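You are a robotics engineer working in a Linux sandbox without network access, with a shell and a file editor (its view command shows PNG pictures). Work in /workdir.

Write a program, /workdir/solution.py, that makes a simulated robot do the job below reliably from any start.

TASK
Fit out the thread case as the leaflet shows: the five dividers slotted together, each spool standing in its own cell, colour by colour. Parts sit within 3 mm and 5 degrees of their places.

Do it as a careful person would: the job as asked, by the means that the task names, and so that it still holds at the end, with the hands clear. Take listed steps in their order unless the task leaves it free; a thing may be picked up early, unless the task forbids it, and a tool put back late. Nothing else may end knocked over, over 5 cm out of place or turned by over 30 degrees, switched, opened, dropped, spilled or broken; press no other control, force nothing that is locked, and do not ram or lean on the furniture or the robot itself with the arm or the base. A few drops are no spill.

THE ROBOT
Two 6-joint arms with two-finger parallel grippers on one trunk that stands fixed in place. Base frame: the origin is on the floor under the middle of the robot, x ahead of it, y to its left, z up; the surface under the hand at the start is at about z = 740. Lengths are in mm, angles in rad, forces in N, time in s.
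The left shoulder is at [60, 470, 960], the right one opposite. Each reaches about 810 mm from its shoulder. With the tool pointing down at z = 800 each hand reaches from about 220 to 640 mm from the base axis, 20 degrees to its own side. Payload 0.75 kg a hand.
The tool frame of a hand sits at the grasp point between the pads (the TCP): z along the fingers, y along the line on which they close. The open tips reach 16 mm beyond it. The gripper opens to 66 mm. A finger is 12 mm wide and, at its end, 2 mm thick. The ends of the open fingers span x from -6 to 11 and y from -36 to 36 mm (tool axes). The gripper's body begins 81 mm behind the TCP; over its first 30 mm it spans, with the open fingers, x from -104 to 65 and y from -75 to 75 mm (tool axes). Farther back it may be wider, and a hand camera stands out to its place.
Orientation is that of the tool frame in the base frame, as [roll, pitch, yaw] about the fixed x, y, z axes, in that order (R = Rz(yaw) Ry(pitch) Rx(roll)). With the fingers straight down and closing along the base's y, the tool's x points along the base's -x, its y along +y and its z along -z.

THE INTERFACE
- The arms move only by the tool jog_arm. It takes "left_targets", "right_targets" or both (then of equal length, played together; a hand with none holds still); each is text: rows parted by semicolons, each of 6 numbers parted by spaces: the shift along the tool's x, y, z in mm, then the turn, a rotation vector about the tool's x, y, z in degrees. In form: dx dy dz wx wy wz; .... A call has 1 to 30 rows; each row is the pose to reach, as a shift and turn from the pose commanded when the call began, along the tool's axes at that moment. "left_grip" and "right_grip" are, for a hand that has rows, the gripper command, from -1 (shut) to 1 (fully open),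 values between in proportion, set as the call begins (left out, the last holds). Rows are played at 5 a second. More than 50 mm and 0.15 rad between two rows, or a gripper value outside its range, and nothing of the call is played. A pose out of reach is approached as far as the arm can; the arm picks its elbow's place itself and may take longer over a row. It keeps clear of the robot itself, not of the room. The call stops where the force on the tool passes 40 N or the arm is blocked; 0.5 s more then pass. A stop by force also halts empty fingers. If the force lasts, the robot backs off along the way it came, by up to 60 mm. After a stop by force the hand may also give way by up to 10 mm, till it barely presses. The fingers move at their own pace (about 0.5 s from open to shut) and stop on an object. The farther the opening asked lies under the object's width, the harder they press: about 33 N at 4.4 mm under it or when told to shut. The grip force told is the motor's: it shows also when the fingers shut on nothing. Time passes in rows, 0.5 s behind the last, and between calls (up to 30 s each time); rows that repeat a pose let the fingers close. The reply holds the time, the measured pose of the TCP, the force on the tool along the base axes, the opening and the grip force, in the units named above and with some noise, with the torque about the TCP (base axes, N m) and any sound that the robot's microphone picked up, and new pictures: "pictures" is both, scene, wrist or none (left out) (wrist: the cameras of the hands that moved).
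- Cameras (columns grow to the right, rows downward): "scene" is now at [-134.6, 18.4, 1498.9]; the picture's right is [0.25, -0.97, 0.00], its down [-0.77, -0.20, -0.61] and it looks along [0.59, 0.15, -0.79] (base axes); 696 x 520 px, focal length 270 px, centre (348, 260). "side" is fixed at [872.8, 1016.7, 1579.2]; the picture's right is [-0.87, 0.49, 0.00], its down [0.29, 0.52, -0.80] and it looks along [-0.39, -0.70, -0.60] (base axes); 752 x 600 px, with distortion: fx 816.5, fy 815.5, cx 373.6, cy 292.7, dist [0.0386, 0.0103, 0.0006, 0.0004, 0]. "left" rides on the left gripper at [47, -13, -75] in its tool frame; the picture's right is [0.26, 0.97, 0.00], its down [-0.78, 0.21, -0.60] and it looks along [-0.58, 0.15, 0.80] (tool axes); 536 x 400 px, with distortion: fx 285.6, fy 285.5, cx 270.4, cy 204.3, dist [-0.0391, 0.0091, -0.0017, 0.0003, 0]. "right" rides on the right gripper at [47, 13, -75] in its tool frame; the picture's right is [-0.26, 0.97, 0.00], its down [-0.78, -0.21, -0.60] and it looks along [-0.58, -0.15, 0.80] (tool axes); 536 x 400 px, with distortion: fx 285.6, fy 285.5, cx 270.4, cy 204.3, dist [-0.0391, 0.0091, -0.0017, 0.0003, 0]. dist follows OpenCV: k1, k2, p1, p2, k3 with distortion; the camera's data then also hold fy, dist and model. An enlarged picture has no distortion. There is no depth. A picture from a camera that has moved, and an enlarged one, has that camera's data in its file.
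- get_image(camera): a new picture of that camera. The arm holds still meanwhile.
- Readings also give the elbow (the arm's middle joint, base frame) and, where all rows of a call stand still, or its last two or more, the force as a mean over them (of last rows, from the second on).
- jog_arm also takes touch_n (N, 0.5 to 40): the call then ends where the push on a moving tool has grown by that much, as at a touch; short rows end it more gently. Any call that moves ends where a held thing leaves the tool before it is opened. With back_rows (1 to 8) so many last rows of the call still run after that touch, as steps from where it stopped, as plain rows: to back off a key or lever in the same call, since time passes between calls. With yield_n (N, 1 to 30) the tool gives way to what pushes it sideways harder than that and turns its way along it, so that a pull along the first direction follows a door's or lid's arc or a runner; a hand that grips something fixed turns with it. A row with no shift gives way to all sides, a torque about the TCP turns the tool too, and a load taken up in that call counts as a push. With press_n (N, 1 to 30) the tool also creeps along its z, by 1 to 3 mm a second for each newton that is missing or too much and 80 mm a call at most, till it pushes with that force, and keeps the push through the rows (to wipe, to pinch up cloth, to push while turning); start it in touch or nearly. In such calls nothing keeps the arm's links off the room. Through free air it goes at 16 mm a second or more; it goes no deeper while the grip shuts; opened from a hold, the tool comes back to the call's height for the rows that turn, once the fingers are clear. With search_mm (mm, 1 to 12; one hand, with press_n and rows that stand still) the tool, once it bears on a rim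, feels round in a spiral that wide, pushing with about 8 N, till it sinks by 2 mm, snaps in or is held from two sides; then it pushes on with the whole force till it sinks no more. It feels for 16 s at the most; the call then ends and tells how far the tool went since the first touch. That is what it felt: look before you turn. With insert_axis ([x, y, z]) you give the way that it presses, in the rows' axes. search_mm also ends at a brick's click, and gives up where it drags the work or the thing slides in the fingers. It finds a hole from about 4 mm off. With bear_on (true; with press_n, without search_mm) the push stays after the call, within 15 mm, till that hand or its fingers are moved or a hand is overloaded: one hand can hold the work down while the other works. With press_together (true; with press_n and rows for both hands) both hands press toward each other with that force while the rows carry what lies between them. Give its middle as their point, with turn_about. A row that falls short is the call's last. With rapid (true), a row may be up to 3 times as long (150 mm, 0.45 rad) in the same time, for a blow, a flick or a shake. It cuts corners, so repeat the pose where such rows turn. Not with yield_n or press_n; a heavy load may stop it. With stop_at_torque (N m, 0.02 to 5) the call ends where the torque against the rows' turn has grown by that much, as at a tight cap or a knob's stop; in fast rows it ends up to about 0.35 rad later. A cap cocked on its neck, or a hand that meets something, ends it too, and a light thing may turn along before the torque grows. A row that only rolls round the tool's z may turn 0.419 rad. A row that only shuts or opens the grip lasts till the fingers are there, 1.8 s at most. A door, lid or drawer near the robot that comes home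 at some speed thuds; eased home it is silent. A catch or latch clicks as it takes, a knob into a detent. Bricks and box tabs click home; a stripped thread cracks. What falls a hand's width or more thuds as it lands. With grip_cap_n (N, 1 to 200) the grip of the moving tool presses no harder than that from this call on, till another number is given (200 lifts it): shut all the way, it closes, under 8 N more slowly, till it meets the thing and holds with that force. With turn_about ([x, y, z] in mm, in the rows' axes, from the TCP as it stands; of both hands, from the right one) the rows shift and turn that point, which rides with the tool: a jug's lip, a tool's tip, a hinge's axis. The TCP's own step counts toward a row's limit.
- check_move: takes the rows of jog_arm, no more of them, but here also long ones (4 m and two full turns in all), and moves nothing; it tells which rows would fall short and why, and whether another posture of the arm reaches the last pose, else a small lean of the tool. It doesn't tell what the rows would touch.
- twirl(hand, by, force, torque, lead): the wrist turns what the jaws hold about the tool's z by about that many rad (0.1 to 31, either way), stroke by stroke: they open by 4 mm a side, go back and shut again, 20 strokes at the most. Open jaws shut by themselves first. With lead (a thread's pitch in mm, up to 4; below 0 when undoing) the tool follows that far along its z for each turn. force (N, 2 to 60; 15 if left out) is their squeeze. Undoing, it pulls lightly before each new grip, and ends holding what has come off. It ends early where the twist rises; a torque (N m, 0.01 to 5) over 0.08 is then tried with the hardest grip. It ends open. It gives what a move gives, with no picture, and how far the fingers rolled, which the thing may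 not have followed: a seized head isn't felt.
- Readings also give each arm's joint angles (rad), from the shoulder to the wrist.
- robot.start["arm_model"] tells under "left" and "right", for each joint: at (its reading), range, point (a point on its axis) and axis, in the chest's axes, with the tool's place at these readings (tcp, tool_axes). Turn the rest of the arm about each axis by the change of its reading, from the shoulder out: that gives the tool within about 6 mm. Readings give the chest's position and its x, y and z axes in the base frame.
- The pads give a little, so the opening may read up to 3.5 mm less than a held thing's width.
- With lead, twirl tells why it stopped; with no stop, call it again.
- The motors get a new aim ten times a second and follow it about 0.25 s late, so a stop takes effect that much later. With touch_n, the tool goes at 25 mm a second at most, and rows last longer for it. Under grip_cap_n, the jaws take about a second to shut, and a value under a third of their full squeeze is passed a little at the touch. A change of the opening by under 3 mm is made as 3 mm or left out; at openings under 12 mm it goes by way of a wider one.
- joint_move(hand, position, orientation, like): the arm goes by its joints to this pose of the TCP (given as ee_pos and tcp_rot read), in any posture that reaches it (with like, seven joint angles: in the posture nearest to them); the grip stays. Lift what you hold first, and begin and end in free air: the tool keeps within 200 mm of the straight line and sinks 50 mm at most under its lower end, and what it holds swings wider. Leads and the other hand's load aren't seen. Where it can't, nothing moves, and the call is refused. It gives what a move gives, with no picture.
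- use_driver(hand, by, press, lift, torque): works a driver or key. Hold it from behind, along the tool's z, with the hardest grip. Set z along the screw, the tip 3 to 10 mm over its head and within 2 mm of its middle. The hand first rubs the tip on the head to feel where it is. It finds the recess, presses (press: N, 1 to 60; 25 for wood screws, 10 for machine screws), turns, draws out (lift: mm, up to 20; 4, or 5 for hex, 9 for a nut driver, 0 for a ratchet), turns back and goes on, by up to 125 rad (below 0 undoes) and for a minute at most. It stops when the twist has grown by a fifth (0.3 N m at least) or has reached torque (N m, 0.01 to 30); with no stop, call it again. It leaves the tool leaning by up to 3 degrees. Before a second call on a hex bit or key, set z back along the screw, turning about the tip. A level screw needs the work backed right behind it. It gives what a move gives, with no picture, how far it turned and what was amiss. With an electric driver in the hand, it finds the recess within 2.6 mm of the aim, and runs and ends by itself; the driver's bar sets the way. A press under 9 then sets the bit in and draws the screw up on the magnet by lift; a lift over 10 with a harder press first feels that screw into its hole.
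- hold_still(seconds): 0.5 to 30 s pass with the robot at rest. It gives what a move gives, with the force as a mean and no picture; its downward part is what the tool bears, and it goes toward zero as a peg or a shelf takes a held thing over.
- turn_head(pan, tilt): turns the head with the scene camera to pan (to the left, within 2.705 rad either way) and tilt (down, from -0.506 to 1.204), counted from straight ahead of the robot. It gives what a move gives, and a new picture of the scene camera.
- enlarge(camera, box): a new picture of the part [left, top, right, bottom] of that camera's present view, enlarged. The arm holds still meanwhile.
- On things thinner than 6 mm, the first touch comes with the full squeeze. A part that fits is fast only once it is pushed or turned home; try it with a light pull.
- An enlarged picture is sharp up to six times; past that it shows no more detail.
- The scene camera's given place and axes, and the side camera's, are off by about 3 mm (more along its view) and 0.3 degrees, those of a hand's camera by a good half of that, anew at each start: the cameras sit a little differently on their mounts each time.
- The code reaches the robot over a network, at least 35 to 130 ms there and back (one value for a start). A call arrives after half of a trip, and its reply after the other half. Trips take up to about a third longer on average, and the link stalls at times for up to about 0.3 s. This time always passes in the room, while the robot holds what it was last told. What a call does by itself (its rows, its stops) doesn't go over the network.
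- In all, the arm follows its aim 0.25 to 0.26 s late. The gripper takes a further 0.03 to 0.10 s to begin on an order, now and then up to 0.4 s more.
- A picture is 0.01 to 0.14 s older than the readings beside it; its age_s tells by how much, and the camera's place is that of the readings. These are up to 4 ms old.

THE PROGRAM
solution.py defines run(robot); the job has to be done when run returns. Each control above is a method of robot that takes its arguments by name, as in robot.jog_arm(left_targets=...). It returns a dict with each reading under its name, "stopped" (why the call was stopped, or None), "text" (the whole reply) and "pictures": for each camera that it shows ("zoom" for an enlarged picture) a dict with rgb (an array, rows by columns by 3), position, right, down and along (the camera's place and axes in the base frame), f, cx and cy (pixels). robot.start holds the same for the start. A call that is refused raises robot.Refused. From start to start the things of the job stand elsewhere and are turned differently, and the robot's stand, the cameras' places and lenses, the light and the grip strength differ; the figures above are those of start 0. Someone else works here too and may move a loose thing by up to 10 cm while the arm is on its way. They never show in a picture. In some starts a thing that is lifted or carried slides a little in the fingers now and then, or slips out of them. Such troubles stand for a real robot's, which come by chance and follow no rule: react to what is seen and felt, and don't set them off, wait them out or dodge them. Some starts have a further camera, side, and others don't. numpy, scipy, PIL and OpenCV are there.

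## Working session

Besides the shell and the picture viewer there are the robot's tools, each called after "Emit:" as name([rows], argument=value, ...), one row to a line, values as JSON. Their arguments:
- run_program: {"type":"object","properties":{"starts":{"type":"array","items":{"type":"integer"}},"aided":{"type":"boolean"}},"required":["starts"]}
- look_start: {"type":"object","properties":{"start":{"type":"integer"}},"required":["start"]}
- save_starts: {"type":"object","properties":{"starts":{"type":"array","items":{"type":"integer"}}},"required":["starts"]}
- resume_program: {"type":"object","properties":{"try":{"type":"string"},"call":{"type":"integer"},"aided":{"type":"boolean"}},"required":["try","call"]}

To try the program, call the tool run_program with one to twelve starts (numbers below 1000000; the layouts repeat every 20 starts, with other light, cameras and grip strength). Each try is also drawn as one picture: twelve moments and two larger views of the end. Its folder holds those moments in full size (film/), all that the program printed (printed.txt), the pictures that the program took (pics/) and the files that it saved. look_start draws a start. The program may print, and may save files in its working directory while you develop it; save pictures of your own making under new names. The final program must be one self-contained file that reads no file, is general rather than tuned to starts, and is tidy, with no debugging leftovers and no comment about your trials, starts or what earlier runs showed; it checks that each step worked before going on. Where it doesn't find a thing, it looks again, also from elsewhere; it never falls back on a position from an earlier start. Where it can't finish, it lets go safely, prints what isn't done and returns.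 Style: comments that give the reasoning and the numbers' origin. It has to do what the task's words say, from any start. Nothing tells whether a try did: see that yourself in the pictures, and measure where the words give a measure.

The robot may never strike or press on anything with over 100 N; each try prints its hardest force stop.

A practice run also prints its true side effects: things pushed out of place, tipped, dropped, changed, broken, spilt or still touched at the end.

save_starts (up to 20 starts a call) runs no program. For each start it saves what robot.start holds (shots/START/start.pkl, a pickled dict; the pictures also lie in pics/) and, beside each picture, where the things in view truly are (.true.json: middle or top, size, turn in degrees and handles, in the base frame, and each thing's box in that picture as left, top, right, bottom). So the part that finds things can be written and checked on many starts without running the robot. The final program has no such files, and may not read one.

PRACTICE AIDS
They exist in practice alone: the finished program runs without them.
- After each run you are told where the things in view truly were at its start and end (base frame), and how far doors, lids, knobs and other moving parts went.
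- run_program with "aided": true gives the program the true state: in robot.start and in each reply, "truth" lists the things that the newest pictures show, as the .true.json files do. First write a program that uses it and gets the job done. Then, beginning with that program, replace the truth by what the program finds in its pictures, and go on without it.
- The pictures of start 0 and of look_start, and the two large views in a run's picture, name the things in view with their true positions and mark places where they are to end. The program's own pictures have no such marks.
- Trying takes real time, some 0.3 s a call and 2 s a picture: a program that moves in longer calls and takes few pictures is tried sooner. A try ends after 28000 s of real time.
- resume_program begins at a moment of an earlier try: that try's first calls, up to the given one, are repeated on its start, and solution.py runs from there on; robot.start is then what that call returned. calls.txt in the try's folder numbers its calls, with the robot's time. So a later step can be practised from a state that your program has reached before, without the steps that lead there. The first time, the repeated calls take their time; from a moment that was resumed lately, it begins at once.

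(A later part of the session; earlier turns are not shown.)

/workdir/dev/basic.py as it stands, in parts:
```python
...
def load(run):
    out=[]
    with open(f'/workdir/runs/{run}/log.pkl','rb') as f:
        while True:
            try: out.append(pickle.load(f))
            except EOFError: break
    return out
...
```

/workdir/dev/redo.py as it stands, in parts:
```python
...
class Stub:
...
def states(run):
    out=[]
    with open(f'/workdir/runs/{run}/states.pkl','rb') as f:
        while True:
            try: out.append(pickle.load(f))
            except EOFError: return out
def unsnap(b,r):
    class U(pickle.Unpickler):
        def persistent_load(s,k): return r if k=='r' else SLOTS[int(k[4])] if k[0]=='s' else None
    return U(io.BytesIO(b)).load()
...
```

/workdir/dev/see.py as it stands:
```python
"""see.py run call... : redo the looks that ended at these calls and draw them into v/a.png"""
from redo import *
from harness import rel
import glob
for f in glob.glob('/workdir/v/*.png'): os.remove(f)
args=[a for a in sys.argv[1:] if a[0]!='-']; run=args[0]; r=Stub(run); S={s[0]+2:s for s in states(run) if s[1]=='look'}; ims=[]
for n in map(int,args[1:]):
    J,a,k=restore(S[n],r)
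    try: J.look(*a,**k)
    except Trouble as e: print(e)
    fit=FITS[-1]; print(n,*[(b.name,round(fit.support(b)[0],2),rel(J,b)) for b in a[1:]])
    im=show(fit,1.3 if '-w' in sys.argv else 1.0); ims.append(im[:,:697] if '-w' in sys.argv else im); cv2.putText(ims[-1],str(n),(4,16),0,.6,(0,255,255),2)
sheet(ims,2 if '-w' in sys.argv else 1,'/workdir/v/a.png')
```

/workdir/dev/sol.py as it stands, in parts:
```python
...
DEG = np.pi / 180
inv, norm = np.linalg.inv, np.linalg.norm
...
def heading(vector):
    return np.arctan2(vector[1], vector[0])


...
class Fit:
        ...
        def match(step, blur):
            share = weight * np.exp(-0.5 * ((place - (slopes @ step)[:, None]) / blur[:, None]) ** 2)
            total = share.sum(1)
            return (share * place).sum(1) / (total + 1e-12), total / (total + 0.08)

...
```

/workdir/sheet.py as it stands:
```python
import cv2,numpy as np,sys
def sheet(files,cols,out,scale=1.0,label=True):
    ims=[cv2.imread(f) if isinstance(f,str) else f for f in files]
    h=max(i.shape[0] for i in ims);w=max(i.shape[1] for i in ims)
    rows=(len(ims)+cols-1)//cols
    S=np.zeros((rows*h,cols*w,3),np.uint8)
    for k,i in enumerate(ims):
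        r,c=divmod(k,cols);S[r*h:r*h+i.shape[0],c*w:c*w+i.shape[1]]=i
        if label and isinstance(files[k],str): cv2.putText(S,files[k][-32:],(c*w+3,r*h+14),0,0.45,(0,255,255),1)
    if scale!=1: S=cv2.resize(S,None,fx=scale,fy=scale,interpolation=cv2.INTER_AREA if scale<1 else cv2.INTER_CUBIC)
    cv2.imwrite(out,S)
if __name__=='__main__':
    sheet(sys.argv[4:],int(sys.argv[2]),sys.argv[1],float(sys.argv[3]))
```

```bash
cd /workdir && awk -F'[][]' '$2>=270 && $2<=376' runs/012_start64/trace.txt | cut -c1-200
```

```text
[270]   r6 w97/350 m0.2 case 93/54 98/308 at(415.0 18.4 -99.3) shor 92/47 77/24 slot(-0.1 -0.5 -6.6|-0.1 -0.1 -9.1|-0.2) hold(0.7 1.4 10.8|-11.1)
[273]   r6 w97/287 m0.1 case 87/41 96/284 at(414.4 19.0 -99.5) shor 90/36 89/25 slot(-0.3 0.4 -20.9|-0.3 -0.1 -22.5|0.0) hold(0.9 1.4 10.8|-11.5)
[276]   r6 w97/248 m0.3 case 87/34 95/268 at(414.4 19.0 -99.5) shor 91/30 89/24 slot(0.4 -0.5 -30.3|0.4 -0.8 -31.1|-0.2) hold(1.0 1.5 11.1|-11.6)
[280]   r6 w96/381 m0.4 case 87/67 96/331 at(414.5 19.0 -99.5) shor 90/45 92/35 slot(0.5 -0.3 -30.2|0.5 -0.5 -31.0|0.3) 
[280] RETURN_CASE t=378
[280] DRAG t=378 
[280] TAKE t=378 left case   
[283]   r22 w93/465 m0.5 case 93/176 97/337 at(414.5 19.0 -99.5) 
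[286]   r6 w90/443 m0.3 case 89/174 96/332 at(414.5 19.0 -99.5) 
[309]   r22 w91/570 m0.4 case 91/176 97/348 at(538.3 -19.6 -100.1) 
[309] FIT_SPOOL t=406 red spool 
[309] NOTE red spool 1 0 7.5 [ 360. -120.] 
[309] TAKE t=406 right red spool    
[314]   r25 w89/606 m4.3 red  91/86 94/105 at(535.8 -351.8 778.0|0) 
[317]   r6 w92/628 m0.3 red  95/117 95/69 at(535.8 -351.7 778.0|0) 
[321]   r6 w86/428 m0.5 red  91/127 90/54 at(533.3 -350.4 778.0|0) 
[322] SET_DOWN t=432 right 
[325]   r23 w91/386 m1.4 red  87/121 93/50 at(362.0 -117.2 844.0|1) hold(0.5 -2.9 19.3|-0.3)
[329]   r6 w94/273 m0.8 red  93/133 88/44 at(360.5 -121.4 777.4|1) hold(0.5 -2.9 19.2|-0.2)
[332]   r6 w95/241 m0.2 red  94/131 83/44 at(359.5 -120.2 771.1|0) hold(0.5 -2.9 19.3|-0.1)
[336]   r6 w93/408 m0.4 red  94/90 91/88 at(359.4 -120.3 770.0|0) 
[336] FIT_SPOOL t=446 red spool 
[336] NOTE red spool 0 35 4.7  
[336] TAKE t=446 left red spool    
[342]   r23 w90/451 m0.9 red  88/65 84/43 at(359.7 -120.4 770.0|0) 
[345]   r6 w87/389 m0.8 red  87/110 76/19 at(359.5 -120.2 770.0|0) 
[352]   r6 w79/265 m1.0 red  80/136 0/0 at(361.1 -119.0 770.0|0) 
[353] SET_DOWN t=476 left 
[356]   r23 w89/372 m0.3 case 95/150 98/582 at(538.3 -19.6 -100.2) red  79/130 79/42 cell(-0.5 -0.5 72.5|0.2 -0.0) hold(11.7 1.6 15.8|-35.1)
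[360]   r6 w92/247 m0.2 case 92/77 97/516 at(538.3 -19.6 -100.2) red  86/97 29/2 cell(0.4 -0.1 8.5|-0.8 -2.1) hold(12.6 1.4 15.2|-32.8)
[363]   r6 w91/231 m0.5 case 90/76 96/497 at(538.3 -19.6 -100.2) red  82/78 62/5 cell(0.5 -0.2 2.0|-0.2 -0.3) hold(12.6 1.3 15.0|-32.5)
[367]   r6 w89/305 m0.2 red  75/56 88/60 cell(0.2 1.1 0.0|0.0 0.0) case 94/163 97/522 at(538.4 -19.6 -100.2) 
[367] FIT_SPOOL t=491 orange spool 
[367] !! While trying to stand the orange spool in its cell: the orange spool or its cell is out of reach
[367] WITHDRAW t=491
[372] SURVEY t=504
[375]   missing [] lying []
[375] FIT_SPOOL t=504 orange spool 
[375] !! While trying to stand the orange spool in its cell: the orange spool or its cell is out of reach
[375] WITHDRAW t=504
[375] SURVEY t=504
```

```bash
cd /workdir && sed -n 32,39p runs/012_start62/calls.txt | cut -c1-400; cd dev; cat basic.py | head -60; cat util.py
```

```text
32 55.1 s jog_arm
33 58.4 s jog_arm
34 59.2 s jog_arm
35 59.2 s enlarge
36 61.1 s jog_arm
37 62.3 s jog_arm
38 62.4 s enlarge
39 62.5 s enlarge
import numpy as np, pickle, time, cv2
from scipy.spatial.transform import Rotation as Rot
class Rec:
    def __init__(s,robot):
        s._r=robot; s.start=robot.start; s.Refused=robot.Refused; s._f=open('log.pkl','wb'); s.n=0; s.t=0
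        s._dump('start',{},robot.start,0)
    def _dump(s,name,kw,r,dt):
        d={k:v for k,v in r.items() if k!='pictures'}
        d['pictures']={c:{k:(v if k!='rgb' else cv2.imencode('.jpg',v,[cv2.IMWRITE_JPEG_QUALITY,95,cv2.IMWRITE_JPEG_SAMPLING_FACTOR,cv2.IMWRITE_JPEG_SAMPLING_FACTOR_444])[1]) for k,v in p.items()} for c,p in r.get('pictures',{}).items()}
        pickle.dump((s.n,name,kw,d,dt),s._f); s._f.flush()
    def note(s,**kw):
        pickle.dump((s.n,'note',kw,{},0),s._f); s._f.flush()
    def __getattr__(s,name):
        def f(**kw):
            t=time.time()
            try: r=getattr(s._r,name)(**kw)
            except s.Refused as e:
                s.n+=1; s._dump(name,kw,{'refused':str(e)},time.time()-t); raise
            s.n+=1; s._dump(name,kw,r,time.time()-t); s.last=r; s.t=r.get('t',s.t); return r
        return f
def load(run):
    out=[]
    with open(f'/workdir/runs/{run}/log.pkl','rb') as f:
        while True:
            try: out.append(pickle.load(f))
            except EOFError: break
    return out
def T(R=np.eye(3),p=(0,0,0)):
    M=np.eye(4); M[:3,:3]=R; M[:3,3]=p; return M
def rv(v): return Rot.from_rotvec(v).as_matrix()
def Rz(d): return rv([0,0,np.radians(d)])
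def Ry(d): return rv([0,np.radians(d),0])
def Rx(d): return rv([np.radians(d),0,0])
DOWN=np.diag([-1.,1,-1])
def meas(r,h): return T(Rot.from_euler('xyz',r[h+'_tcp_rot']).as_matrix(),r[h+'_ee_pos'])
inv=np.linalg.inv
class Arm:
    def __init__(s,robot,h): s.r=robot; s.h=h; s.cmd=meas(robot.start,h); s.last=robot.start
    def jm(s,P):
        s.last=s.r.joint_move(hand=s.h,position=[float(x) for x in P[:3,3]],orientation=[float(x) for x in Rot.from_matrix(P[:3,:3]).as_euler('xyz')]); s.cmd=P.copy(); return s.last
    def rows(s,Ps,grip=None,**kw):
        I=inv(s.cmd); rows=[]
        for P in Ps:
            D=I@P; rows.append(' '.join('%.3f'%x for x in np.r_[D[:3,3],Rot.from_matrix(D[:3,:3]).as_rotvec(degrees=True)]))
        kw[s.h+'_targets']='; '.join(rows)
        if grip is not None: kw[s.h+'_grip']=float(np.clip(grip/33-1,-1,1))
        s.last=s.r.jog_arm(**kw); s.cmd=Ps[-1].copy(); return s.last
    def go(s,P,step=30,hold=0,**kw):
        d=P[:3,3]-s.cmd[:3,3]; w=Rot.from_matrix(P[:3,:3]@s.cmd[:3,:3].T).as_rotvec()
        n=int(max(1,np.ceil(np.linalg.norm(d)/step),np.ceil(np.linalg.norm(w)/0.14)))
        Ps=[T(rv(w*k/n)@s.cmd[:3,:3],s.cmd[:3,3]+d*k/n) for k in range(1,n+1)]+[P]*hold
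        return s.rows(Ps,**kw)
    @property
    def m(s): return meas(s.last,s.h)
def thing(r,name): return [t for t in r['truth'] if name in t['name']]
def case_T(r):
    t=thing(r,'case')[0]; R=Rz(t['yaw']); return T(R,np.array(t['centre'])+R@[0,9,-21])
class Kin:
    def __init__(s,start,h):
        m=start['arm_model'][h]; J=[0,1,3,4,5,6]
import os; os.environ['OPENBLAS_NUM_THREADS']='1'
import sys; sys.path[:0]=['/workdir/dev','/workdir']
import basic, sol, time, pickle
from basic import load,pic,meas,Kin,joints,case_T,thing
from sol import *
from sheet import sheet
from plot import plot
np.set_printoptions(precision=2,suppress=True,linewidth=200)
def draw(p,edges,scale=2,crop=None):
    im=p.rgb[...,::-1].copy(); im=255*(im/255)**.75; im[p.hidden>0]=im[p.hidden>0]*.6+(70,0,0)
    im=cv2.resize(im.astype(np.uint8),None,fx=scale,fy=scale,interpolation=cv2.INTER_CUBIC)
    for e in edges:
        if e.picture is not p or not e.count: continue
        px=p.project(carry(e.body.pose,e.local))[0]
        for u,m,c in zip(px,getattr(e,'met',np.ones(e.count,bool)),e.crease):
            cv2.circle(im,tuple(int(v*16) for v in (u+.5)*scale-.5),20,((255,255,0) if c else (0,255,0)) if m else (0,0,255),-1,cv2.LINE_AA,4)
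    if crop is not None: im=im[int(crop[1]*scale):int(crop[3]*scale),int(crop[0]*scale):int(crop[2]*scale)]
    return im
def tw(A,B): t=twist_to(A,B); t[3:]/=DEG; return t
def hide_fingers(p,tool,w):
    for s in(-1,1):
        for rings in (((17.5,6.5,3),(-46,22,27)),((-43,27,26),(-52,31,27),(-62,30,30),(-70,25,40))):
            p.hide(carry(tool,[(sx*x,s*(w/2+y),z) for z,x,t in rings for sx in(-1,1) for y in(-1.5,t)]))
def edge_resid(fits,fold=(1,1,0),minn=25,name=None,reach=1.9):
    """mean 3D offset of each class of box edges"""
    from collections import defaultdict
    D=defaultdict(list)
    for p,body,bodies in fits:
        e=Edges(p,body,bodies,reach,3)
        if not e.count: continue
        J=e.slopes([leeway([body],1,0,body.pose[:3,:3])]); k=(e.weight*np.exp(-.5*(e.place/e.reach[:,None])**2)).argmax(1); i=np.arange(e.count)
        vals=[np.unique(np.round(np.r_[body.shape.low[:,a],body.shape.high[:,a]].astype(float),2)) for a in range(3)]
        for l,j,s,w,c in zip(e.local,J,e.place[i,k],e.weight[i,k],e.crease):
            if w<.15: continue
            ax=abs(j).argmin(); sg=np.where(np.array(fold)>0,np.sign(l)+(l==0),1)
            key=tuple('*' if a==ax else round(float(l[a]*sg[a]),1) for a in range(3))
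            D[key].append(np.r_[j*sg,s,c])
    for key in sorted(D,key=str):
        A=np.array(D[key])
        if len(A)<minn: continue
        w=np.ones(len(A))
        for it in range(8):
            H=(A[:,:3].T*w)@A[:,:3]+np.eye(3)*3; x=np.linalg.solve(H,(A[:,:3].T*w)@A[:,3]); r=A[:,3]-A[:,:3]@x; w=1/(1+(r/.7)**2)
        print(key,len(A),'crease %.1f'%A[:,4].mean(),'off',x,'mad px %.2f'%np.median(abs(r)))
def grav(K,q):
    A,J=K.fk(q,True); ax=J[3:].T; tau=np.zeros(6); B=np.eye(4); pts=[]
    for j in range(6):
        pts.append(B[:3,:3]@K.pt[j]+B[:3,3]); R=basic.rv(K.ax[j]*(q[j]-K.at[j])); B=B@basic.T(R,K.pt[j]-R@K.pt[j])
    for m,P,last in ((1.3,pts[2],2),(1.0,pts[4],3),(.9,A[:3,3]-110*A[:3,2],5)):
        for j in range(last): tau[j]+=np.cross(P-pts[j],[0,0,-9.81*m/1000])@ax[j]
    return tau
SURVEY=[f'006_start{k}' for k in range(20,30)]+[f'007_start{k}' for k in range(30,40)]
def gam(im): return (255*(np.clip(im[...,::-1],0,255)/255)**.75).astype(np.uint8)
COL='red orange yellow green teal blue purple pink brown white grey black'.split()
import types
def full(r): return {**r,'pictures':{c:pic(r,c) for c in r.get('pictures',{})}}
```

```bash
cd /workdir/dev && python3 -c "
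from util import *
L=load('012_start62')
for l in L:
    if 31<=l[0]<=37:
        print(l[0],l[1],{k:str(v)[:330] for k,v in l[2].items()}, [l[3].get(k) for k in ('left_ee_pos','left_joint angles','left_width','refused','stopped')])
        for t in l[3].get('truth',[])[1:2]: print('   ',t['centre'],t['yaw'])
"
```

```text
31 enlarge {'camera': 'scene', 'box': '[168, 196, 296, 292]'} [None, None, None, None, None]
    [430.0, 446.0, 763.0] 32.0
32 jog_arm {'left_targets': '-7.481 -7.530 -29.656 1.680 -1.567 -0.070; -7.491 -7.513 -41.715 1.667 -1.587 -0.080; -7.499 -7.497 -52.072 1.657 -1.603 -0.090; -7.504 -7.485 -60.020 1.649 -1.616 -0.099; -7.507 -7.477 -65.017 1.645 -1.623 -0.105; -7.508 -7.474 -66.721 1.643 -1.626 -0.107'} [[528.3, 336.5, 823.9], [0.29, 0.611, 0.0, 1.475, -0.031, 1.03, 0.846], 2.7, None, None]
    [429.0, 447.0, 763.0] 32.0
33 jog_arm {'left_targets': '6.234 6.622 -3.122 -0.911 0.835 -0.026; 9.212 10.541 -16.458 -0.942 0.840 -0.029; 16.980 -8.119 -28.105 -0.009 -0.452 3.294; 37.152 -29.222 -18.787 -0.691 -0.231 7.844; 56.349 -51.435 -22.037 -0.228 -0.978 12.266; 76.893 -72.370 -25.449 0.267 -1.715 16.613; 98.689 -91.969 -29.019 0.795 -2.444 20.888; 121.624 -110.167 -32.738 1.3'} [[458.1, 106.1, 845.2], [0.778, 0.688, 0.0, 1.264, -0.119, 1.072, 0.759], 2.7, None, None]
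    [429.0, 447.0, 763.0] 32.0
34 jog_arm {'left_targets': '-0.919 1.485 -0.471 -0.082 0.350 -0.027', 'pictures': 'wrist'} [[458.8, 105.4, 846.5], [0.778, 0.691, 0.0, 1.253, -0.119, 1.08, 0.759], 2.7, None, None]
    [429.0, 447.0, 763.0] 32.0
35 enlarge {'camera': 'scene', 'box': '[244, 215, 379, 317]'} [None, None, None, None, None]
    [429.0, 447.0, 763.0] 32.0
36 jog_arm {'left_targets': '2.351 1.724 20.143 -0.935 14.772 -0.424; 5.540 3.500 14.989 -1.051 14.956 -0.406; 3.786 4.858 9.588 -0.691 14.516 -0.414; 4.364 6.594 9.588 -0.709 14.561 -0.401; 5.299 6.082 9.493 -0.716 14.608 -0.387; 7.019 0.844 19.589 -0.999 14.995 -0.448; 7.610 -0.952 19.542 -0.995 15.038 -0.448; 10.532 1.387 14.685 -1.124 15.241 -0.439; 7.1'} [None, None, None, 'row 1 steps farther than a row can; nothing moved', None]
37 jog_arm {'left_targets': '4.213 -0.227 -9.149 0.218 -0.063 -0.006; 3.028 -0.077 -9.371 0.261 -0.301 0.005; 1.844 0.073 -9.596 0.305 -0.538 0.017'} [[456.4, 107.3, 844.4], [0.78, 0.691, 0.0, 1.26, -0.117, 1.086, 0.759], 2.7, None, None]
    [429.0, 447.0, 763.0] 32.0
```

```bash
cd /workdir/dev && python3 -c "
from util import *
R=pickle.load(open('rooms.pkl','rb'))
for k in range(20):
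    P=R[k]['poses']; print(k,*['%s(%.0f %.0f %.0f)'%(n,*p[:2,3],heading(p[:3,0])/DEG) for n,p in zip('CRBL',P)], 'T',R[k]['table'][0][:2].round(),R[k]['table'][1][:2,3].round(), 'maxspool %.0f'%max(norm(p[:2,3]-(60,-470)) for p in P[9:] if p is not None))
"
```

```text
0 C(416 70 38) R(416 367 13) B(402 -251 0) L(609 -8 5) T [588. 468.] [528.  40.] maxspool 566
1 C(376 66 -19) R(439 414 158) B(399 -201 -0) L(650 62 -8) T [468. 628.] [526.  51.] maxspool 581
2 C(427 82 176) R(470 379 31) B(446 -208 3) L(698 60 8) T [588. 468.] [528.  88.] maxspool 633
3 C(483 58 59) R(381 317 -0) B(448 -253 -0) L(675 -1 1) T [588. 468.] [528.  32.] maxspool 591
4 C(560 -29 -99) R(484 266 -16) B(499 -355 0) L(733 -167 10) T [628. 468.] [528. -32.] maxspool 580
5 C(405 57 102) R(413 360 159) B(399 -253 -0) L(650 105 -14) T [592. 468.] [528.  36.] maxspool 656
6 C(357 55 31) R(393 352 10) B(348 -257 9) L(570 1 3) T [592. 468.] [528.  44.] maxspool 517
7 C(423 -130 -99) R(395 206 25) B(396 -406 -1) L(615 -137 -13) T [652. 468.] [528. -56.] maxspool 460
8 C(483 -40 60) R(435 235 5) B(455 -349 0) L(711 -137 1) T [632. 468.] [528. -20.] maxspool 641
9 C(443 -23 -15) R(433 243 161) B(400 -354 0) L(656 -103 -2) T [630. 469.] [526. -21.] maxspool 530
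10 C(383 -14 -174) R(308 316 -1) B(354 -257 2) L(570 -42 4) T [612. 468.] [528.   8.] maxspool 512
11 C(392 21 -168) R(427 359 161) B(397 -268 5) L(629 29 -9) T [592. 468.] [528.  36.] maxspool 648
12 C(423 89 79) R(429 397 6) B(449 -206 4) L(670 31 -3) T [592. 468.] [528.  68.] maxspool 644
13 C(344 -79 -8) R(385 253 145) B(349 -351 -0) L(585 -126 -5) T [620. 468.] [528. -24.] maxspool 493
14 C(513 -50 -179) R(489 260 162) B(451 -345 0) L(700 -28 6) T [624. 468.] [528. -28.] maxspool 704
15 C(395 -57 -174) R(431 276 -176) B(403 -309 179) L(608 20 4) T [596. 468.] [524.  -4.] maxspool 540
16 C(368 -10 31) R(336 273 162) B(348 -303 -3) L(566 30 1) T [600. 468.] [528.   4.] maxspool 562
17 C(366 12 23) R(372 276 167) B(344 -311 0) L(595 -15 -8) T [600. 432.] [492.  -4.] maxspool 484
18 C(455 16 -94) R(450 285 167) B(400 -256 -0) L(624 4 0) T [583. 445.] [547.  28.] maxspool 676
19 C(361 31 137) R(405 359 172) B(351 -255 -0) L(559 1 -6) T [592. 436.] [560.  36.] maxspool 534
```

```bash
cd /workdir && awk -F'[][]' '$2>=252 && $2<=402' runs/012_start67/trace.txt | cut -c1-190
```

```text
[253]   r6 w96/497 m0.6 case 88/95 93/356 at(354.2 -65.4 -98.2) shor 92/34 81/25 slot(-0.2 -0.4 -31.2|-0.2 -0.3 -29.6|0.3) 
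[253] FIT_DIVIDER t=374 
[253] DRAG t=374 
[253] TAKE t=374 left case   
[256]   r22 w94/449 m0.1 case 95/208 95/478 at(354.3 -65.3 -98.2) 
[259]   r6 w93/382 m0.1 case 95/225 95/461 at(354.3 -65.3 -98.2) 
[273]   r22 w94/443 m0.3 case 96/202 95/504 at(377.1 -88.5 -111.0) 
[273] TAKE t=395 left short divider    
[276]   r29 w82/354 m8.0 shor 95/76 95/146  
[280]   r6 w88/378 m0.6 shor 86/63 96/145  
[288]   r6 w88/330 m0.4 shor 26/9 97/100  
[289] SLOT_IN t=415 left 
[293]   r24 w90/467 m8.6 case 77/120 95/210 at(377.2 -88.5 -111.1) shor 40/2 0/0 slot(-14.9 -6.5 12.8|-13.2 -7.4 36.1|-1.5) hold(-39.0 -1.7 39.5|-30.4)
[299]   r6 w88/313 m1.3 case 77/116 96/224 at(377.2 -88.5 -111.1) shor 75/9 0/0 slot(-12.1 0.4 7.9|-10.6 -0.7 30.0|-0.2) hold(-40.2 -1.8 39.9|-31.7)
[305]   r6 w94/298 m0.2 case 93/139 94/240 at(377.2 -88.6 -111.1) shor 50/5 0/0 slot(-10.4 0.2 -3.9|-8.5 0.8 20.6|-0.1) hold(-40.7 -1.8 40.0|-32.3)
[308]   r6 w90/266 m0.2 case 88/129 95/259 at(377.2 -88.6 -111.0) shor 50/5 0/0 slot(-3.1 1.3 -6.2|-1.0 1.0 19.6|0.2) hold(-40.8 -1.8 40.1|-32.3)
[316]   r6 w81/204 m0.5 case 71/96 97/265 at(377.2 -88.6 -111.0) shor 25/2 0/0 slot(-0.5 -0.8 -9.2|1.5 -0.5 16.5|-0.0) hold(-40.9 -1.8 40.2|-32.1)
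[319]   r6 w90/224 m0.6 case 87/124 97/241 at(377.1 -88.5 -111.1) shor 62/8 0/0 slot(0.0 -0.4 -8.8|0.5 -1.5 3.7|0.5) hold(-40.9 -1.8 40.3|-31.7)
[322]   r6 w96/241 m0.6 case 97/139 97/223 at(376.8 -88.4 -111.2) shor 68/13 0/0 slot(3.0 0.6 -8.0|3.1 0.2 -9.4|0.1) hold(-41.3 -1.8 40.5|-31.8)
[325]   r6 w89/199 m0.4 case 86/124 96/240 at(376.9 -88.4 -111.2) shor 50/5 0/0 slot(2.3 1.2 -16.5|2.3 1.9 -18.3|-0.2) hold(-41.5 -1.7 40.4|-32.3)
[328]   r22 w79/170 m0.3 case 75/114 96/251 at(376.9 -88.6 -111.2) shor 0/0 0/0 slot(1.8 1.5 -21.2|1.8 2.1 -20.6|-0.0) hold(-41.6 -1.7 40.4|-32.4)
[331]   r6 w82/165 m0.5 case 78/119 96/251 at(377.0 -88.6 -111.2) shor 0/0 0/0 slot(0.9 1.3 -22.7|0.9 1.1 -22.4|0.2) hold(-41.5 -1.7 40.4|-32.3)
[334]   r6 w80/165 m0.4 case 77/120 96/249 at(377.0 -88.6 -111.2) shor 0/0 0/0 slot(0.9 1.3 -22.9|0.9 0.6 -23.1|0.5) hold(-41.5 -1.7 40.4|-32.3)
[337]   r6 w79/154 m0.2 case 75/116 97/249 at(376.8 -88.5 -111.2) shor 0/0 0/0 slot(0.5 1.4 -23.9|0.5 0.5 -24.7|0.4) hold(-41.5 -1.7 40.3|-32.3)
[341]   r6 w94/392 m0.6 case 90/142 96/163 at(376.7 -88.4 -111.2) shor 81/26 0/0 slot(0.4 0.0 -23.2|0.4 -1.4 -24.3|1.1) 
[341] !! While trying to slot in short divider 5: the short divider is not right down
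[341] WITHDRAW t=488
[346] SURVEY t=502
[349]   missing ['orange spool'] lying ['grey spool']
[349] FIT_DIVIDER t=502 
[349] SEARCH t=502 short divider
[352]   r7 w84/672 m0.9 
[352] TAKE t=511 right short divider    
[355]   r24 w93/439 m1.0 shor 92/69 92/49 slot(-3.0 -0.2 -20.2|-1.6 1.6 0.5|0.2) 
[358]   r6 w93/440 m0.3 shor 86/56 89/41 slot(-3.3 -0.2 -20.2|-1.9 1.6 0.9|0.1) 
[362]   r6 w93/354 m0.3 shor 86/44 87/26 slot(-3.8 0.3 -21.4|-2.2 1.5 0.9|-0.1) 
[363] SLOT_IN t=525 right 
[367]   r23 w91/432 m0.8 case 84/91 96/557 at(376.5 -88.6 -111.3) shor 82/40 94/44 slot(-11.2 -1.1 20.2|-9.0 0.0 46.9|-0.6) hold(-2.5 -0.6 10.9|0.7)
[370]   r6 w92/375 m0.1 case 81/80 96/530 at(376.5 -88.6 -111.3) shor 90/45 92/48 slot(-10.4 -1.5 4.7|-8.3 -1.0 30.8|-0.2) hold(-2.6 -0.6 10.9|0.8)
[373]   r6 w93/395 m0.3 case 82/77 95/508 at(376.5 -88.6 -111.3) shor 91/50 92/45 slot(-9.1 -0.4 -9.2|-7.0 -0.3 16.3|-0.1) hold(-2.6 -0.5 10.9|0.6)
[376]   r6 w92/351 m0.1 case 83/60 95/526 at(376.6 -88.6 -111.3) shor 87/48 94/51 slot(-1.0 0.1 -8.6|1.2 0.4 18.1|-0.1) hold(-2.7 -0.6 10.9|1.1)
[379]   r6 w94/356 m0.1 case 91/68 95/502 at(376.7 -88.7 -111.2) shor 93/51 84/27 slot(0.3 0.5 -8.0|0.5 -0.3 1.4|0.1) hold(-2.6 -0.6 10.9|0.5)
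[382]   r6 w94/358 m0.2 case 88/63 96/471 at(377.4 -88.8 -110.9) shor 90/52 82/28 slot(0.3 0.6 -6.0|0.4 2.3 -2.1|-0.2) hold(-2.9 -0.5 10.8|2.3)
[385]   r6 w94/360 m0.1 case 90/66 97/501 at(378.3 -88.7 -110.4) shor 89/51 88/29 slot(-0.2 0.6 -7.2|0.4 1.1 6.5|0.1) hold(-2.8 -0.6 10.6|3.5)
[388]   r6 w94/372 m0.2 case 88/72 93/455 at(379.8 -89.0 -109.8) shor 91/52 71/17 slot(1.6 0.4 -5.1|1.6 0.1 -8.4|0.4) hold(-2.2 -0.6 10.5|3.0)
[391]   r6 w94/345 m0.3 case 88/56 94/452 at(379.8 -89.1 -109.7) shor 85/47 78/14 slot(1.0 -0.0 -19.2|1.0 -0.0 -19.3|0.1) hold(-2.2 -0.6 10.7|3.1)
[394]   r6 w91/305 m0.3 case 73/46 93/447 at(379.8 -89.1 -109.7) shor 82/41 33/2 slot(0.9 0.3 -28.7|0.9 0.3 -31.9|0.1) hold(-2.3 -0.5 10.4|2.2)
[398]   r6 w93/404 m0.2 case 88/84 95/492 at(379.8 -89.1 -109.7) shor 91/59 76/13 slot(0.9 0.0 -28.4|0.9 -0.1 -31.8|-0.6) 
[398] RETURN_CASE t=576
[398] DRAG t=576 
[398] TAKE t=576 right case   
[401]   r23 w85/477 m0.4 case 91/164 95/316 at(379.8 -89.1 -109.7) 
```

```bash
cd /workdir && awk -F'[][]' '$2>=398 && $2<=690' runs/012_start67/trace.txt | cut -c1-170 | grep -v '^\[[0-9]*\]   r6 ' ; cd dev; python3 see.py 012_start67 319 325 337 341 -w
```

```text
[398] RETURN_CASE t=576
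[398] DRAG t=576 
[398] TAKE t=576 right case   
[401]   r23 w85/477 m0.4 case 91/164 95/316 at(379.8 -89.1 -109.7) 
[417]   r22 w88/444 m0.3 case 92/165 94/341 at(401.6 -112.0 -108.5) 
[417] FIT_SPOOL t=597 red spool 
[417] NOTE red spool 1 12 1.7  
[417] TAKE t=597 right red spool    
[421]   r23 w89/581 m1.6 red  93/106 97/114 at(426.6 -409.3 778.0|0)  BAD ['grey spool']
[429] SET_DOWN t=617 right 
[432]   r23 w90/360 m0.7 case 90/141 97/615 at(401.6 -112.1 -108.5) red  92/144 92/49 cell(0.4 -0.1 71.2|0.6 -1.0) hold(6.6 -0.5 16.8|-10.8)
[444] FIT_SPOOL t=636 orange spool 
[444] SEARCH t=636 orange spool
[447]   r7 w72/249 m1.2 
[447] NOTE orange spool 1 -105 6.3 [ 540. -540.] L
[447] TAKE t=642 right orange spool    
[450]   r23 w66/190 m0.5 oran 56/50 73/16 at(200.3 -493.5 757.3|91) 
[461]   r22 w65/84 m0.2 oran 56/38 20/1 at(202.5 -493.7 757.8|91) 
[462] SET_DOWN t=659 right 
[465]   r23 w72/88 m1.1 oran 72/88 88/52 at(548.1 -575.9 840.2|93) hold(-0.6 -0.3 18.8|106.8)
[477]   r7 w70/83 m0.4 oran 70/83 90/52 at(545.3 -571.2 771.5|91) hold(-0.4 -0.3 18.7|106.6)
[517] FIT_SPOOL t=707 orange spool 
[517] SEARCH t=707 orange spool
[520]   r7 w88/21 m0.6 
[520] NOTE orange spool 1 -50 9.3 [ 330. -570.] 
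[520] TAKE t=713 right orange spool    
[523]   r23 w88/226 m1.3 oran 88/65 93/79 at(548.3 -572.4 756.5|92) 
[539] SET_DOWN t=737 right 
[543]   r23 w83/234 m1.3 oran 77/89 48/38 at(332.7 -571.3 844.6|1) hold(-7.5 0.4 13.2|51.6)
[564] FIT_SPOOL t=762 orange spool 
[564] NOTE orange spool 1 12 1.7  
[564] TAKE t=762 right orange spool    
[567]   r22 w93/141 m1.0 oran 90/96 91/105 at(329.6 -571.1 770.0|0) 
[583] SET_DOWN t=785 right 
[586]   r22 w86/444 m0.7 case 93/179 95/589 at(401.6 -112.1 -108.5) oran 73/110 87/41 cell(-8.0 13.3 76.7|0.2 -1.5) hold(3.6 -0.5 23.2|-11.9)
[638]   r22 w74/317 m0.4 oran 24/21 22/15 cell(-18.4 10.5 0.0|0.0 0.0) case 90/160 95/446 at(402.0 -111.9 -108.5) 
[638] !! While trying to stand the orange spool in its cell: the orange spool is not where it was expected
[638] WITHDRAW t=834
[643] SURVEY t=846
[646]   missing [] lying ['grey spool']
[646] FIT_SPOOL t=846 orange spool 
[646] NOTE orange spool 1 12 1.7  
[646] TAKE t=846 right orange spool    
[650]   r22 w83/398 m1.6 oran 67/41 92/110 cell(-18.4 12.3 30.0|0.0 0.0) 
[663] !! While trying to stand the orange spool in its cell: the fingers closed to 0.0 mm on the orange spool
[663] WITHDRAW t=870
[668] SURVEY t=881
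[671]   missing [] lying ['grey spool']
[671] FIT_SPOOL t=881 orange spool 
[671] NOTE orange spool 1 12 2.0  
[671] TAKE t=881 right orange spool    
[675]   r30 w0/0 m0.2 oran 0/0 63/45 at(526.5 -105.6 770.0|0) 
[675] !! While trying to stand the orange spool in its cell: the right hand is not where it was expected
[675] WITHDRAW t=892
[680] SURVEY t=905
[683]   missing [] lying ['grey spool']
[683] FIT_SPOOL t=905 orange spool 
[683] NOTE orange spool 1 12 2.0  
[683] TAKE t=905 right orange spool    
[687]   r30 w0/0 m0.5 oran 0/0 64/46 at(526.5 -105.6 770.0|0) 
[687] !! While trying to stand the orange spool in its cell: the right hand is not where it was expected
[687] WITHDRAW t=915
319 ('case', np.float64(0.94), 'at(377.1 -88.5 -111.1)') ('short divider', np.float64(0.62), 'slot(0.1 -0.5 -8.8|0.6 -1.5 3.7|0.5)')
325 ('case', np.float64(0.93), 'at(376.9 -88.4 -111.2)') ('short divider', np.float64(0.44), 'slot(2.3 1.3 -17.1|2.3 1.9 -18.0|-0.1)')
337 ('case', np.float64(0.89), 'at(376.8 -88.5 -111.2)') ('short divider', np.float64(0.0), 'slot(0.5 1.4 -23.9|0.5 0.5 -24.7|0.4)')
341 ('case', np.float64(0.93), 'at(376.7 -88.4 -111.2)') ('short divider', np.float64(0.81), 'slot(0.4 0.0 -23.3|0.4 -1.3 -24.2|1.1)')
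```

View /workdir/v/a.png

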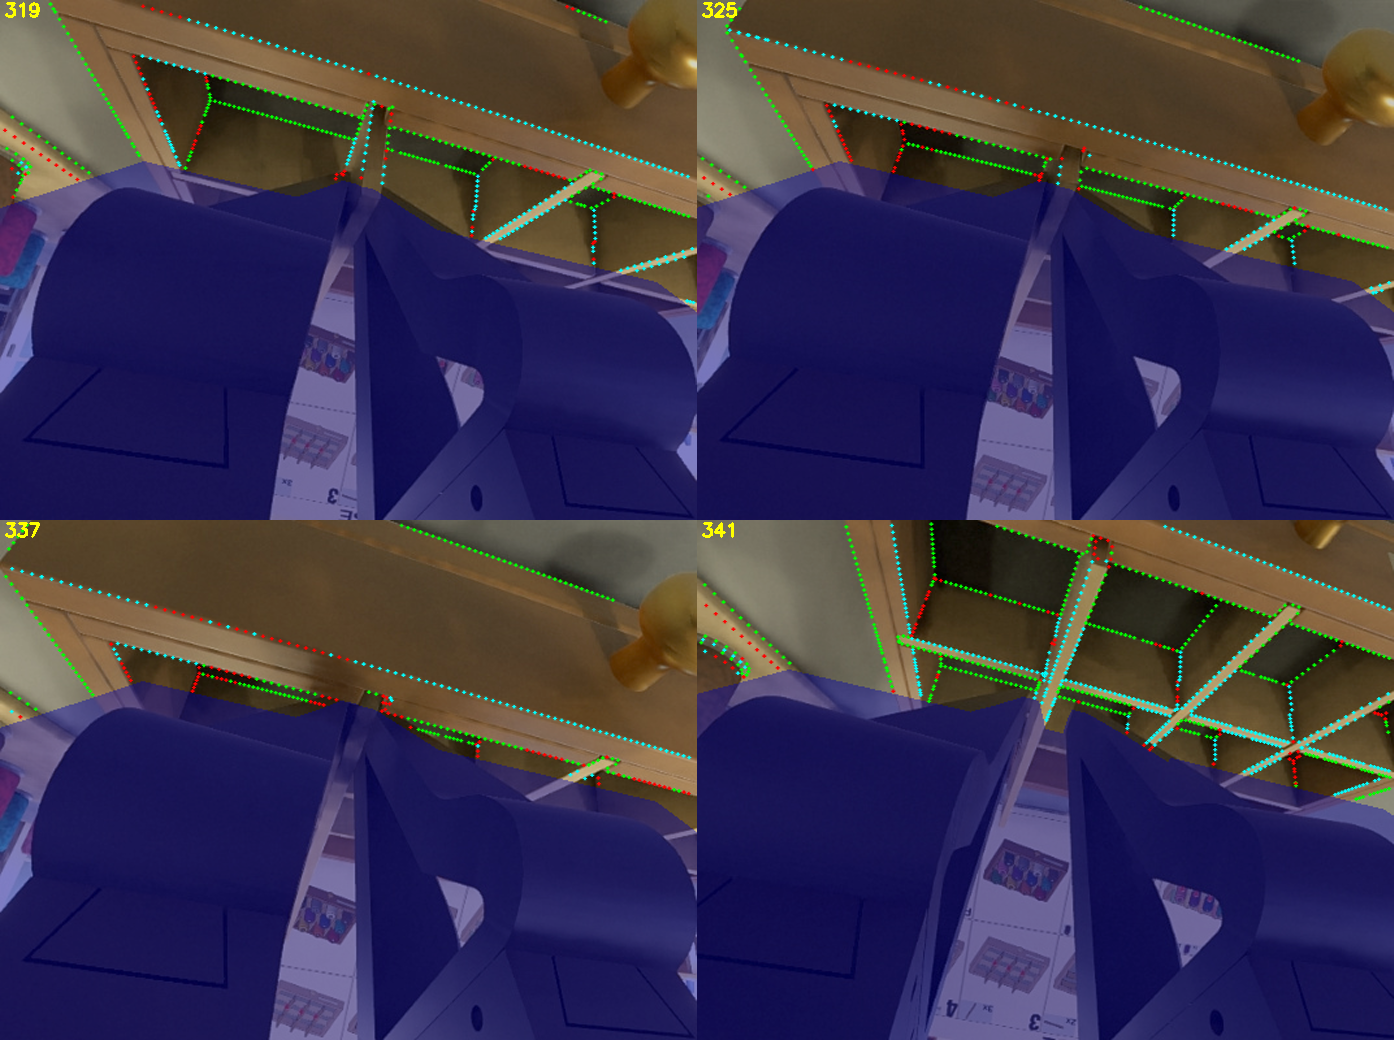

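```bash
cd /workdir && awk -F'[][]' '$2>=583 && $2<=663' runs/012_start67/trace.txt | cut -c1-170 | grep ' r[0-9]' | sed 's/case [0-9/ ]*at([^)]*)//' ; cd dev; python3 -c "
from util import *
L=load('012_start67')
for l in L:
    if l[1]!='enlarge' and (l[0] in (421,430,448,459,463,470,475,480,490,500,510,521,530,541,550,560,565,575,584,588,592,596,600,610,620,630,648,655,660,673)):
        print(l[0],l[1],[l[3].get(k) for k in ('right_ee_pos','right_joint angles','right_wrist_force','stopped')])
print([l for l in L if l[0]==592][0][3]['text'][:900])
print(L[0][3]['arm_model']['right']['range'])
"
```

```text
[586]   r22 w86/444 m0.7  oran 73/110 87/41 cell(-8.0 13.3 76.7|0.2 -1.5) hold(3.6 -0.5 23.2|-11.9)
[598]   r6 w89/490 m0.2  oran 83/127 86/36 cell(-13.3 8.8 31.5|1.4 -1.7) hold(4.7 -0.3 21.5|-11.8)
[607]   r6 w83/464 m0.2  oran 75/118 79/34 cell(-16.8 10.4 31.9|1.9 -1.2) hold(5.0 -0.3 20.9|-12.3)
[616]   r6 w82/447 m0.4  oran 65/100 73/30 cell(-18.4 11.2 31.8|2.2 -1.5) hold(5.1 -0.2 20.7|-12.8)
[625]   r6 w86/447 m0.3  oran 76/110 79/30 cell(-19.1 11.3 31.8|2.3 -1.4) hold(5.1 -0.2 20.8|-13.5)
[634]   r6 w88/451 m0.1  oran 77/118 74/28 cell(-19.9 11.5 32.0|2.8 -1.8) hold(5.2 -0.3 20.6|-13.5)
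[638]   r22 w74/317 m0.4 oran 24/21 22/15 cell(-18.4 10.5 0.0|0.0 0.0)  
[650]   r22 w83/398 m1.6 oran 67/41 92/110 cell(-18.4 12.3 30.0|0.0 0.0) 
[657]   r6 w81/380 m0.6 oran 70/55 92/109 cell(-18.5 12.2 30.0|0.0 0.0) 
430 jog_arm [[481.9, -53.2, 869.1], [0.789, 0.815, 0.0, 0.949, -0.031, 1.178, 0.255], [-1.9, -1.6, -0.5], None]
448 jog_arm [[233.6, -492.9, 829.9], [-0.138, -0.066, 0.0, 2.559, 0.007, 0.88, -0.073], [1.5, 0.0, -1.4], None]
459 jog_arm [[210.7, -489.6, 773.5], [-0.133, 0.133, 0.0, 2.663, 0.007, 0.59, -0.051], [1.2, -0.2, 7.4], None]
463 jog_arm [[547.4, -576.4, 845.8], [-0.126, 0.63, 0.0, 1.377, -0.246, 1.147, -1.552], [2.0, -0.7, -0.7], None]
470 jog_arm [[547.9, -562.6, 821.5], [-0.091, 0.656, 0.0, 1.424, -0.278, 1.066, -1.496], [-0.3, -0.6, -1.7], None]
475 jog_arm [[547.3, -564.3, 787.7], [-0.093, 0.717, 0.0, 1.438, -0.298, 0.998, -1.464], [-2.4, 0.8, 0.9], None]
480 jog_arm [[547.7, -564.7, 781.1], [-0.096, 0.73, 0.0, 1.442, -0.293, 0.979, -1.464], [-1.3, -0.8, 1.1], None]
490 jog_arm [[549.3, -563.6, 783.2], [-0.094, 0.726, 0.0, 1.438, -0.29, 0.979, -1.473], [-2.6, 0.3, 0.7], None]
500 jog_arm [[547.3, -564.0, 781.1], [-0.096, 0.726, 0.0, 1.445, -0.288, 0.974, -1.478], [-1.6, -0.2, 0.0], None]
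510 jog_arm [[547.2, -564.7, 780.0], [-0.096, 0.73, 0.0, 1.443, -0.29, 0.976, -1.477], [0.1, 0.4, -1.4], None]
521 jog_arm [[563.2, -580.1, 842.7], [-0.468, 0.901, 0.0, 1.054, 0.698, 1.538, -2.145], [-3.3, 1.3, 0.3], None]
541 jog_arm [[344.5, -569.9, 864.6], [-0.574, 0.553, 0.0, 1.735, 0.367, 1.702, 0.351], [-1.1, 0.9, 0.5], None]
550 jog_arm [[341.0, -567.8, 790.0], [-0.564, 0.716, 0.0, 1.744, 0.346, 1.534, 0.316], [0.9, 0.0, 1.0], None]
565 jog_arm [[337.3, -569.5, 860.8], [-0.218, 0.072, 0.0, 2.222, -0.234, 0.932, 2.012], [-0.4, 0.3, 0.7], None]
575 jog_arm [[334.5, -568.9, 793.3], [-0.22, 0.251, 0.0, 2.285, -0.288, 0.696, 2.128], [0.4, -0.6, 1.1], None]
584 jog_arm [[486.6, -115.0, 874.8], [0.73, 0.665, 0.0, 1.208, -0.11, 1.089, 0.449], [-2.5, -1.7, -0.4], None]
588 jog_arm [[472.8, -96.0, 859.8], [0.759, 0.668, 0.0, 1.257, -0.077, 1.002, 0.433], [0.7, 0.9, 0.9], None]
592 jog_arm [[474.3, -95.1, 834.3], [0.757, 0.707, 0.0, 1.279, -0.079, 0.935, 0.454], [-1.0, -1.4, 3.5], None]
596 jog_arm [[475.5, -94.7, 833.8], [0.756, 0.709, 0.0, 1.278, -0.073, 0.929, 0.445], [-2.8, -4.1, 17.3], None]
600 jog_arm [[478.8, -92.4, 833.7], [0.75, 0.717, 0.0, 1.264, -0.063, 0.925, 0.442], [-7.2, -5.9, 28.0], None]
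610 jog_arm [[480.1, -91.6, 833.4], [0.75, 0.71, 0.0, 1.278, -0.065, 0.899, 0.445], [-4.8, -5.2, 24.6], None]
620 jog_arm [[480.6, -91.0, 833.3], [0.752, 0.707, 0.0, 1.29, -0.066, 0.88, 0.442], [-2.8, -4.7, 24.3], None]
630 jog_arm [[481.1, -90.6, 833.3], [0.75, 0.7, 0.0, 1.306, -0.066, 0.855, 0.443], [-3.2, -3.6, 23.4], None]
648 jog_arm [[498.7, -84.3, 917.5], [0.667, 0.782, 0.0, 0.852, 0.166, 1.356, -0.951], [-3.5, -1.6, 0.0], None]
655 jog_arm [[492.6, -76.7, 894.9], [0.67, 0.771, 0.0, 0.953, 0.208, 1.243, -0.963], [3.2, 2.9, -0.5], None]
660 jog_arm [[491.8, -77.9, 854.8], [0.672, 0.81, 0.0, 1.018, 0.213, 1.15, -0.983], [1.7, 1.3, -0.4], None]
673 jog_arm [[546.7, -102.3, 870.8], [0.689, 0.925, 0.0, 0.735, -0.134, 1.304, 0.681], [-3.1, -2.1, 0.5], None]
t: 799.1
left_ee_pos: [202.3, 750.7, 1076.0]
left_tcp_rot: [-3.14, 0.091, -2.041]
left_wrist_force: [-0.3, -0.1, -0.2]
left_torque: [-0.01, 0.01, 0.04]
left_width: 66.0
left_grip_force: 0.0
left_joint angles: [-1.103, -0.206, 0.0, 1.747, 0.002, 1.511, -0.002]
left_elbow: [59.0, 467.2, 1266.1]
right_ee_pos: [474.3, -95.1, 834.3]
right_tcp_rot: [3.11, 0.23, -2.801]
right_wrist_force: [-1.0, -1.4, 3.5]
right_torque: [-0.02, 0.14, 0.06]
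right_width: 32.9
right_grip_force: 24.9
right_joint angles: [0.757, 0.707, 0.0, 1.279, -0.079, 0.935, 0.454]
right_elbow: [234.0, -305.1, 1150.0]
right joints allow a turn about the tool's z of: [2.618, -3.491]
chest position: [-0.2, -0.1, 960.2]
chest axes: [[1.0, 0.0, 0.0001], [0.0, 1.0, 0.0], [-0.0001, 0.0, 1.0]]
head pan, tilt: [0.0, 0.901]
[[-3.05433, 3.05433], [-1.81514, 1.22173], [0.0, 0.0], [0.03491, 3.10669], [-3.05433, 3.05433], [-1.8326, 2.19911], [-3.05433, 3.05433]]
```

```bash
cd /workdir/dev
python3 -c "
from util import *
import re,collections
C=collections.Counter()
for run in ['012_start%d'%k for k in (60,61,62,64,67,73)]:
  for l in load(run):
    t=l[3].get('text','')
    for line in t.split('\n'):
        if not re.match(r'(t:|left_|right_|chest|head pan|left joints allow|right joints allow)',line) and l[1]=='jog_arm':
            key=re.sub(r'[-\d.]+','#',line)[:60]; C[key]+=1
            if C[key]<9 and 'pics/' not in line: print(run[-2:],l[0],line[:260])
print(C.most_common(12))
print([k for k in load('012_start67')[459][3]])
"
```

```text
62 36 
67 71 stopped in row 5 (left hand): the held thing left the tool; the commanded pose is now the measured one
67 454 right hand out of reach, approached as far as the arm can: row 3 (row 3: the arm would meet the robot's body; short by 6.0 mm and 0.0 rad)
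67 455 right hand out of reach, approached as far as the arm can: row 1 (row 1: the arm would meet the robot's body; short by 7.0 mm and 0.017 rad)
67 456 right hand out of reach, approached as far as the arm can: row 1 (row 1: the arm would meet the robot's body; short by 5.0 mm and 0.017 rad)
67 457 right hand out of reach, approached as far as the arm can: row 1 (row 1: the arm would meet the robot's body; short by 5.0 mm and 0.017 rad)
[('right hand out of reach, approached as far as the arm can: r', 4), ('', 1), ('stopped in row # (left hand): the held thing left the tool; ', 1)]
['stopped', 'text', 't', 'left_ee_pos', 'left_tcp_rot', 'left_wrist_force', 'left_mean force', 'left_torque', 'left_width', 'left_grip_force', 'left_joint angles', 'left_elbow', 'right_ee_pos', 'right_tcp_rot', 'right_wrist_force', 'right_mean force', 'right_torque', 'right_width', 'right_grip_force', 'right_joint angles', 'right_elbow', "right joints allow a turn about the tool's z of", 'chest position', 'chest axes', 'head pan, tilt', 'truth', 'pictures']
```

```bash
cd /workdir/dev; cat ed.py; python3 -c "
from redo import *
for run in ['012_start%d'%k for k in (60,61,62,64,73)]:
    r=Stub(run); T=[]
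    for st in states(run)[::4]:
        d,a,k=unsnap(st[2],r); T.append(np.max([abs(x.trail).max(0) for x in d['arms']],0))
    print(run,np.percentile(T,50,axis=0)*1e3,np.max(T,0)*1e3, [ (x.zero*1e3).round() for x in d['arms']])
"
```

```text
def edit(p,*pairs):
    p='/workdir/src/'+p; s=open(p).read()
    for a,b in pairs:
        assert s.count(a)==1,(p,a,s.count(a)); s=s.replace(a,b)
    open(p,'w').write(s)
def method(p,name,new):
    """replace a whole method or function"""
    import re
    p='/workdir/src/'+p; s=open(p).read()
    m=re.search(r'^( *)def '+name+r'\(.*?(?=\n\n\1[^ \n]|\n\n\n|\n*\Z)',s,re.S|re.M); assert m,name
    open(p,'w').write(s[:m.start()]+new.strip('\n')+s[m.end():] if new else s[:m.start()-2]+s[m.end():])
012_start60 [3.49 3.08 5.94 4.26 5.19 5.75] [ 7.16  7.29 14.76  7.27  9.6   9.73] [array([ 1.,  4., -7.,  7., 43., 27.]), array([-15.,   3.,  -0.,  50., -34.,  17.])]
012_start61 [3.92 3.73 8.   3.57 4.93 3.77] [ 8.24  9.41 15.72  5.47 11.33  8.67] [array([ 15.,   2.,  -1., -34.,  32.,  17.]), array([ 16.,   8.,   2., -40.,  23.,   7.])]
012_start62 [3.3  2.88 4.79 3.21 5.52 4.98] [ 6.64  5.43 11.35  6.53 10.71  9.54] [array([  9.,   2.,  -9., -31.,  29.,  14.]), array([-15.,  14., -10.,  53.,  22., -11.])]
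012_start64 [2.94 2.46 3.89 2.83 4.57 4.96] [ 3.88  5.86 10.    6.38 10.4   8.12] [array([  1.,   5.,  -3.,  -2.,  25., -24.]), array([  5.,   5.,  -3., -11., -10., -58.])]
012_start73 [2.8  6.04 5.59 3.29 5.01 4.78] [ 9.33  8.4  13.58  8.81  8.95 13.25] [array([  9.,  -8.,  -2., -25.,  -5.,  -7.]), array([-13.,   2., -14.,  59.,   5.,  14.])]
```

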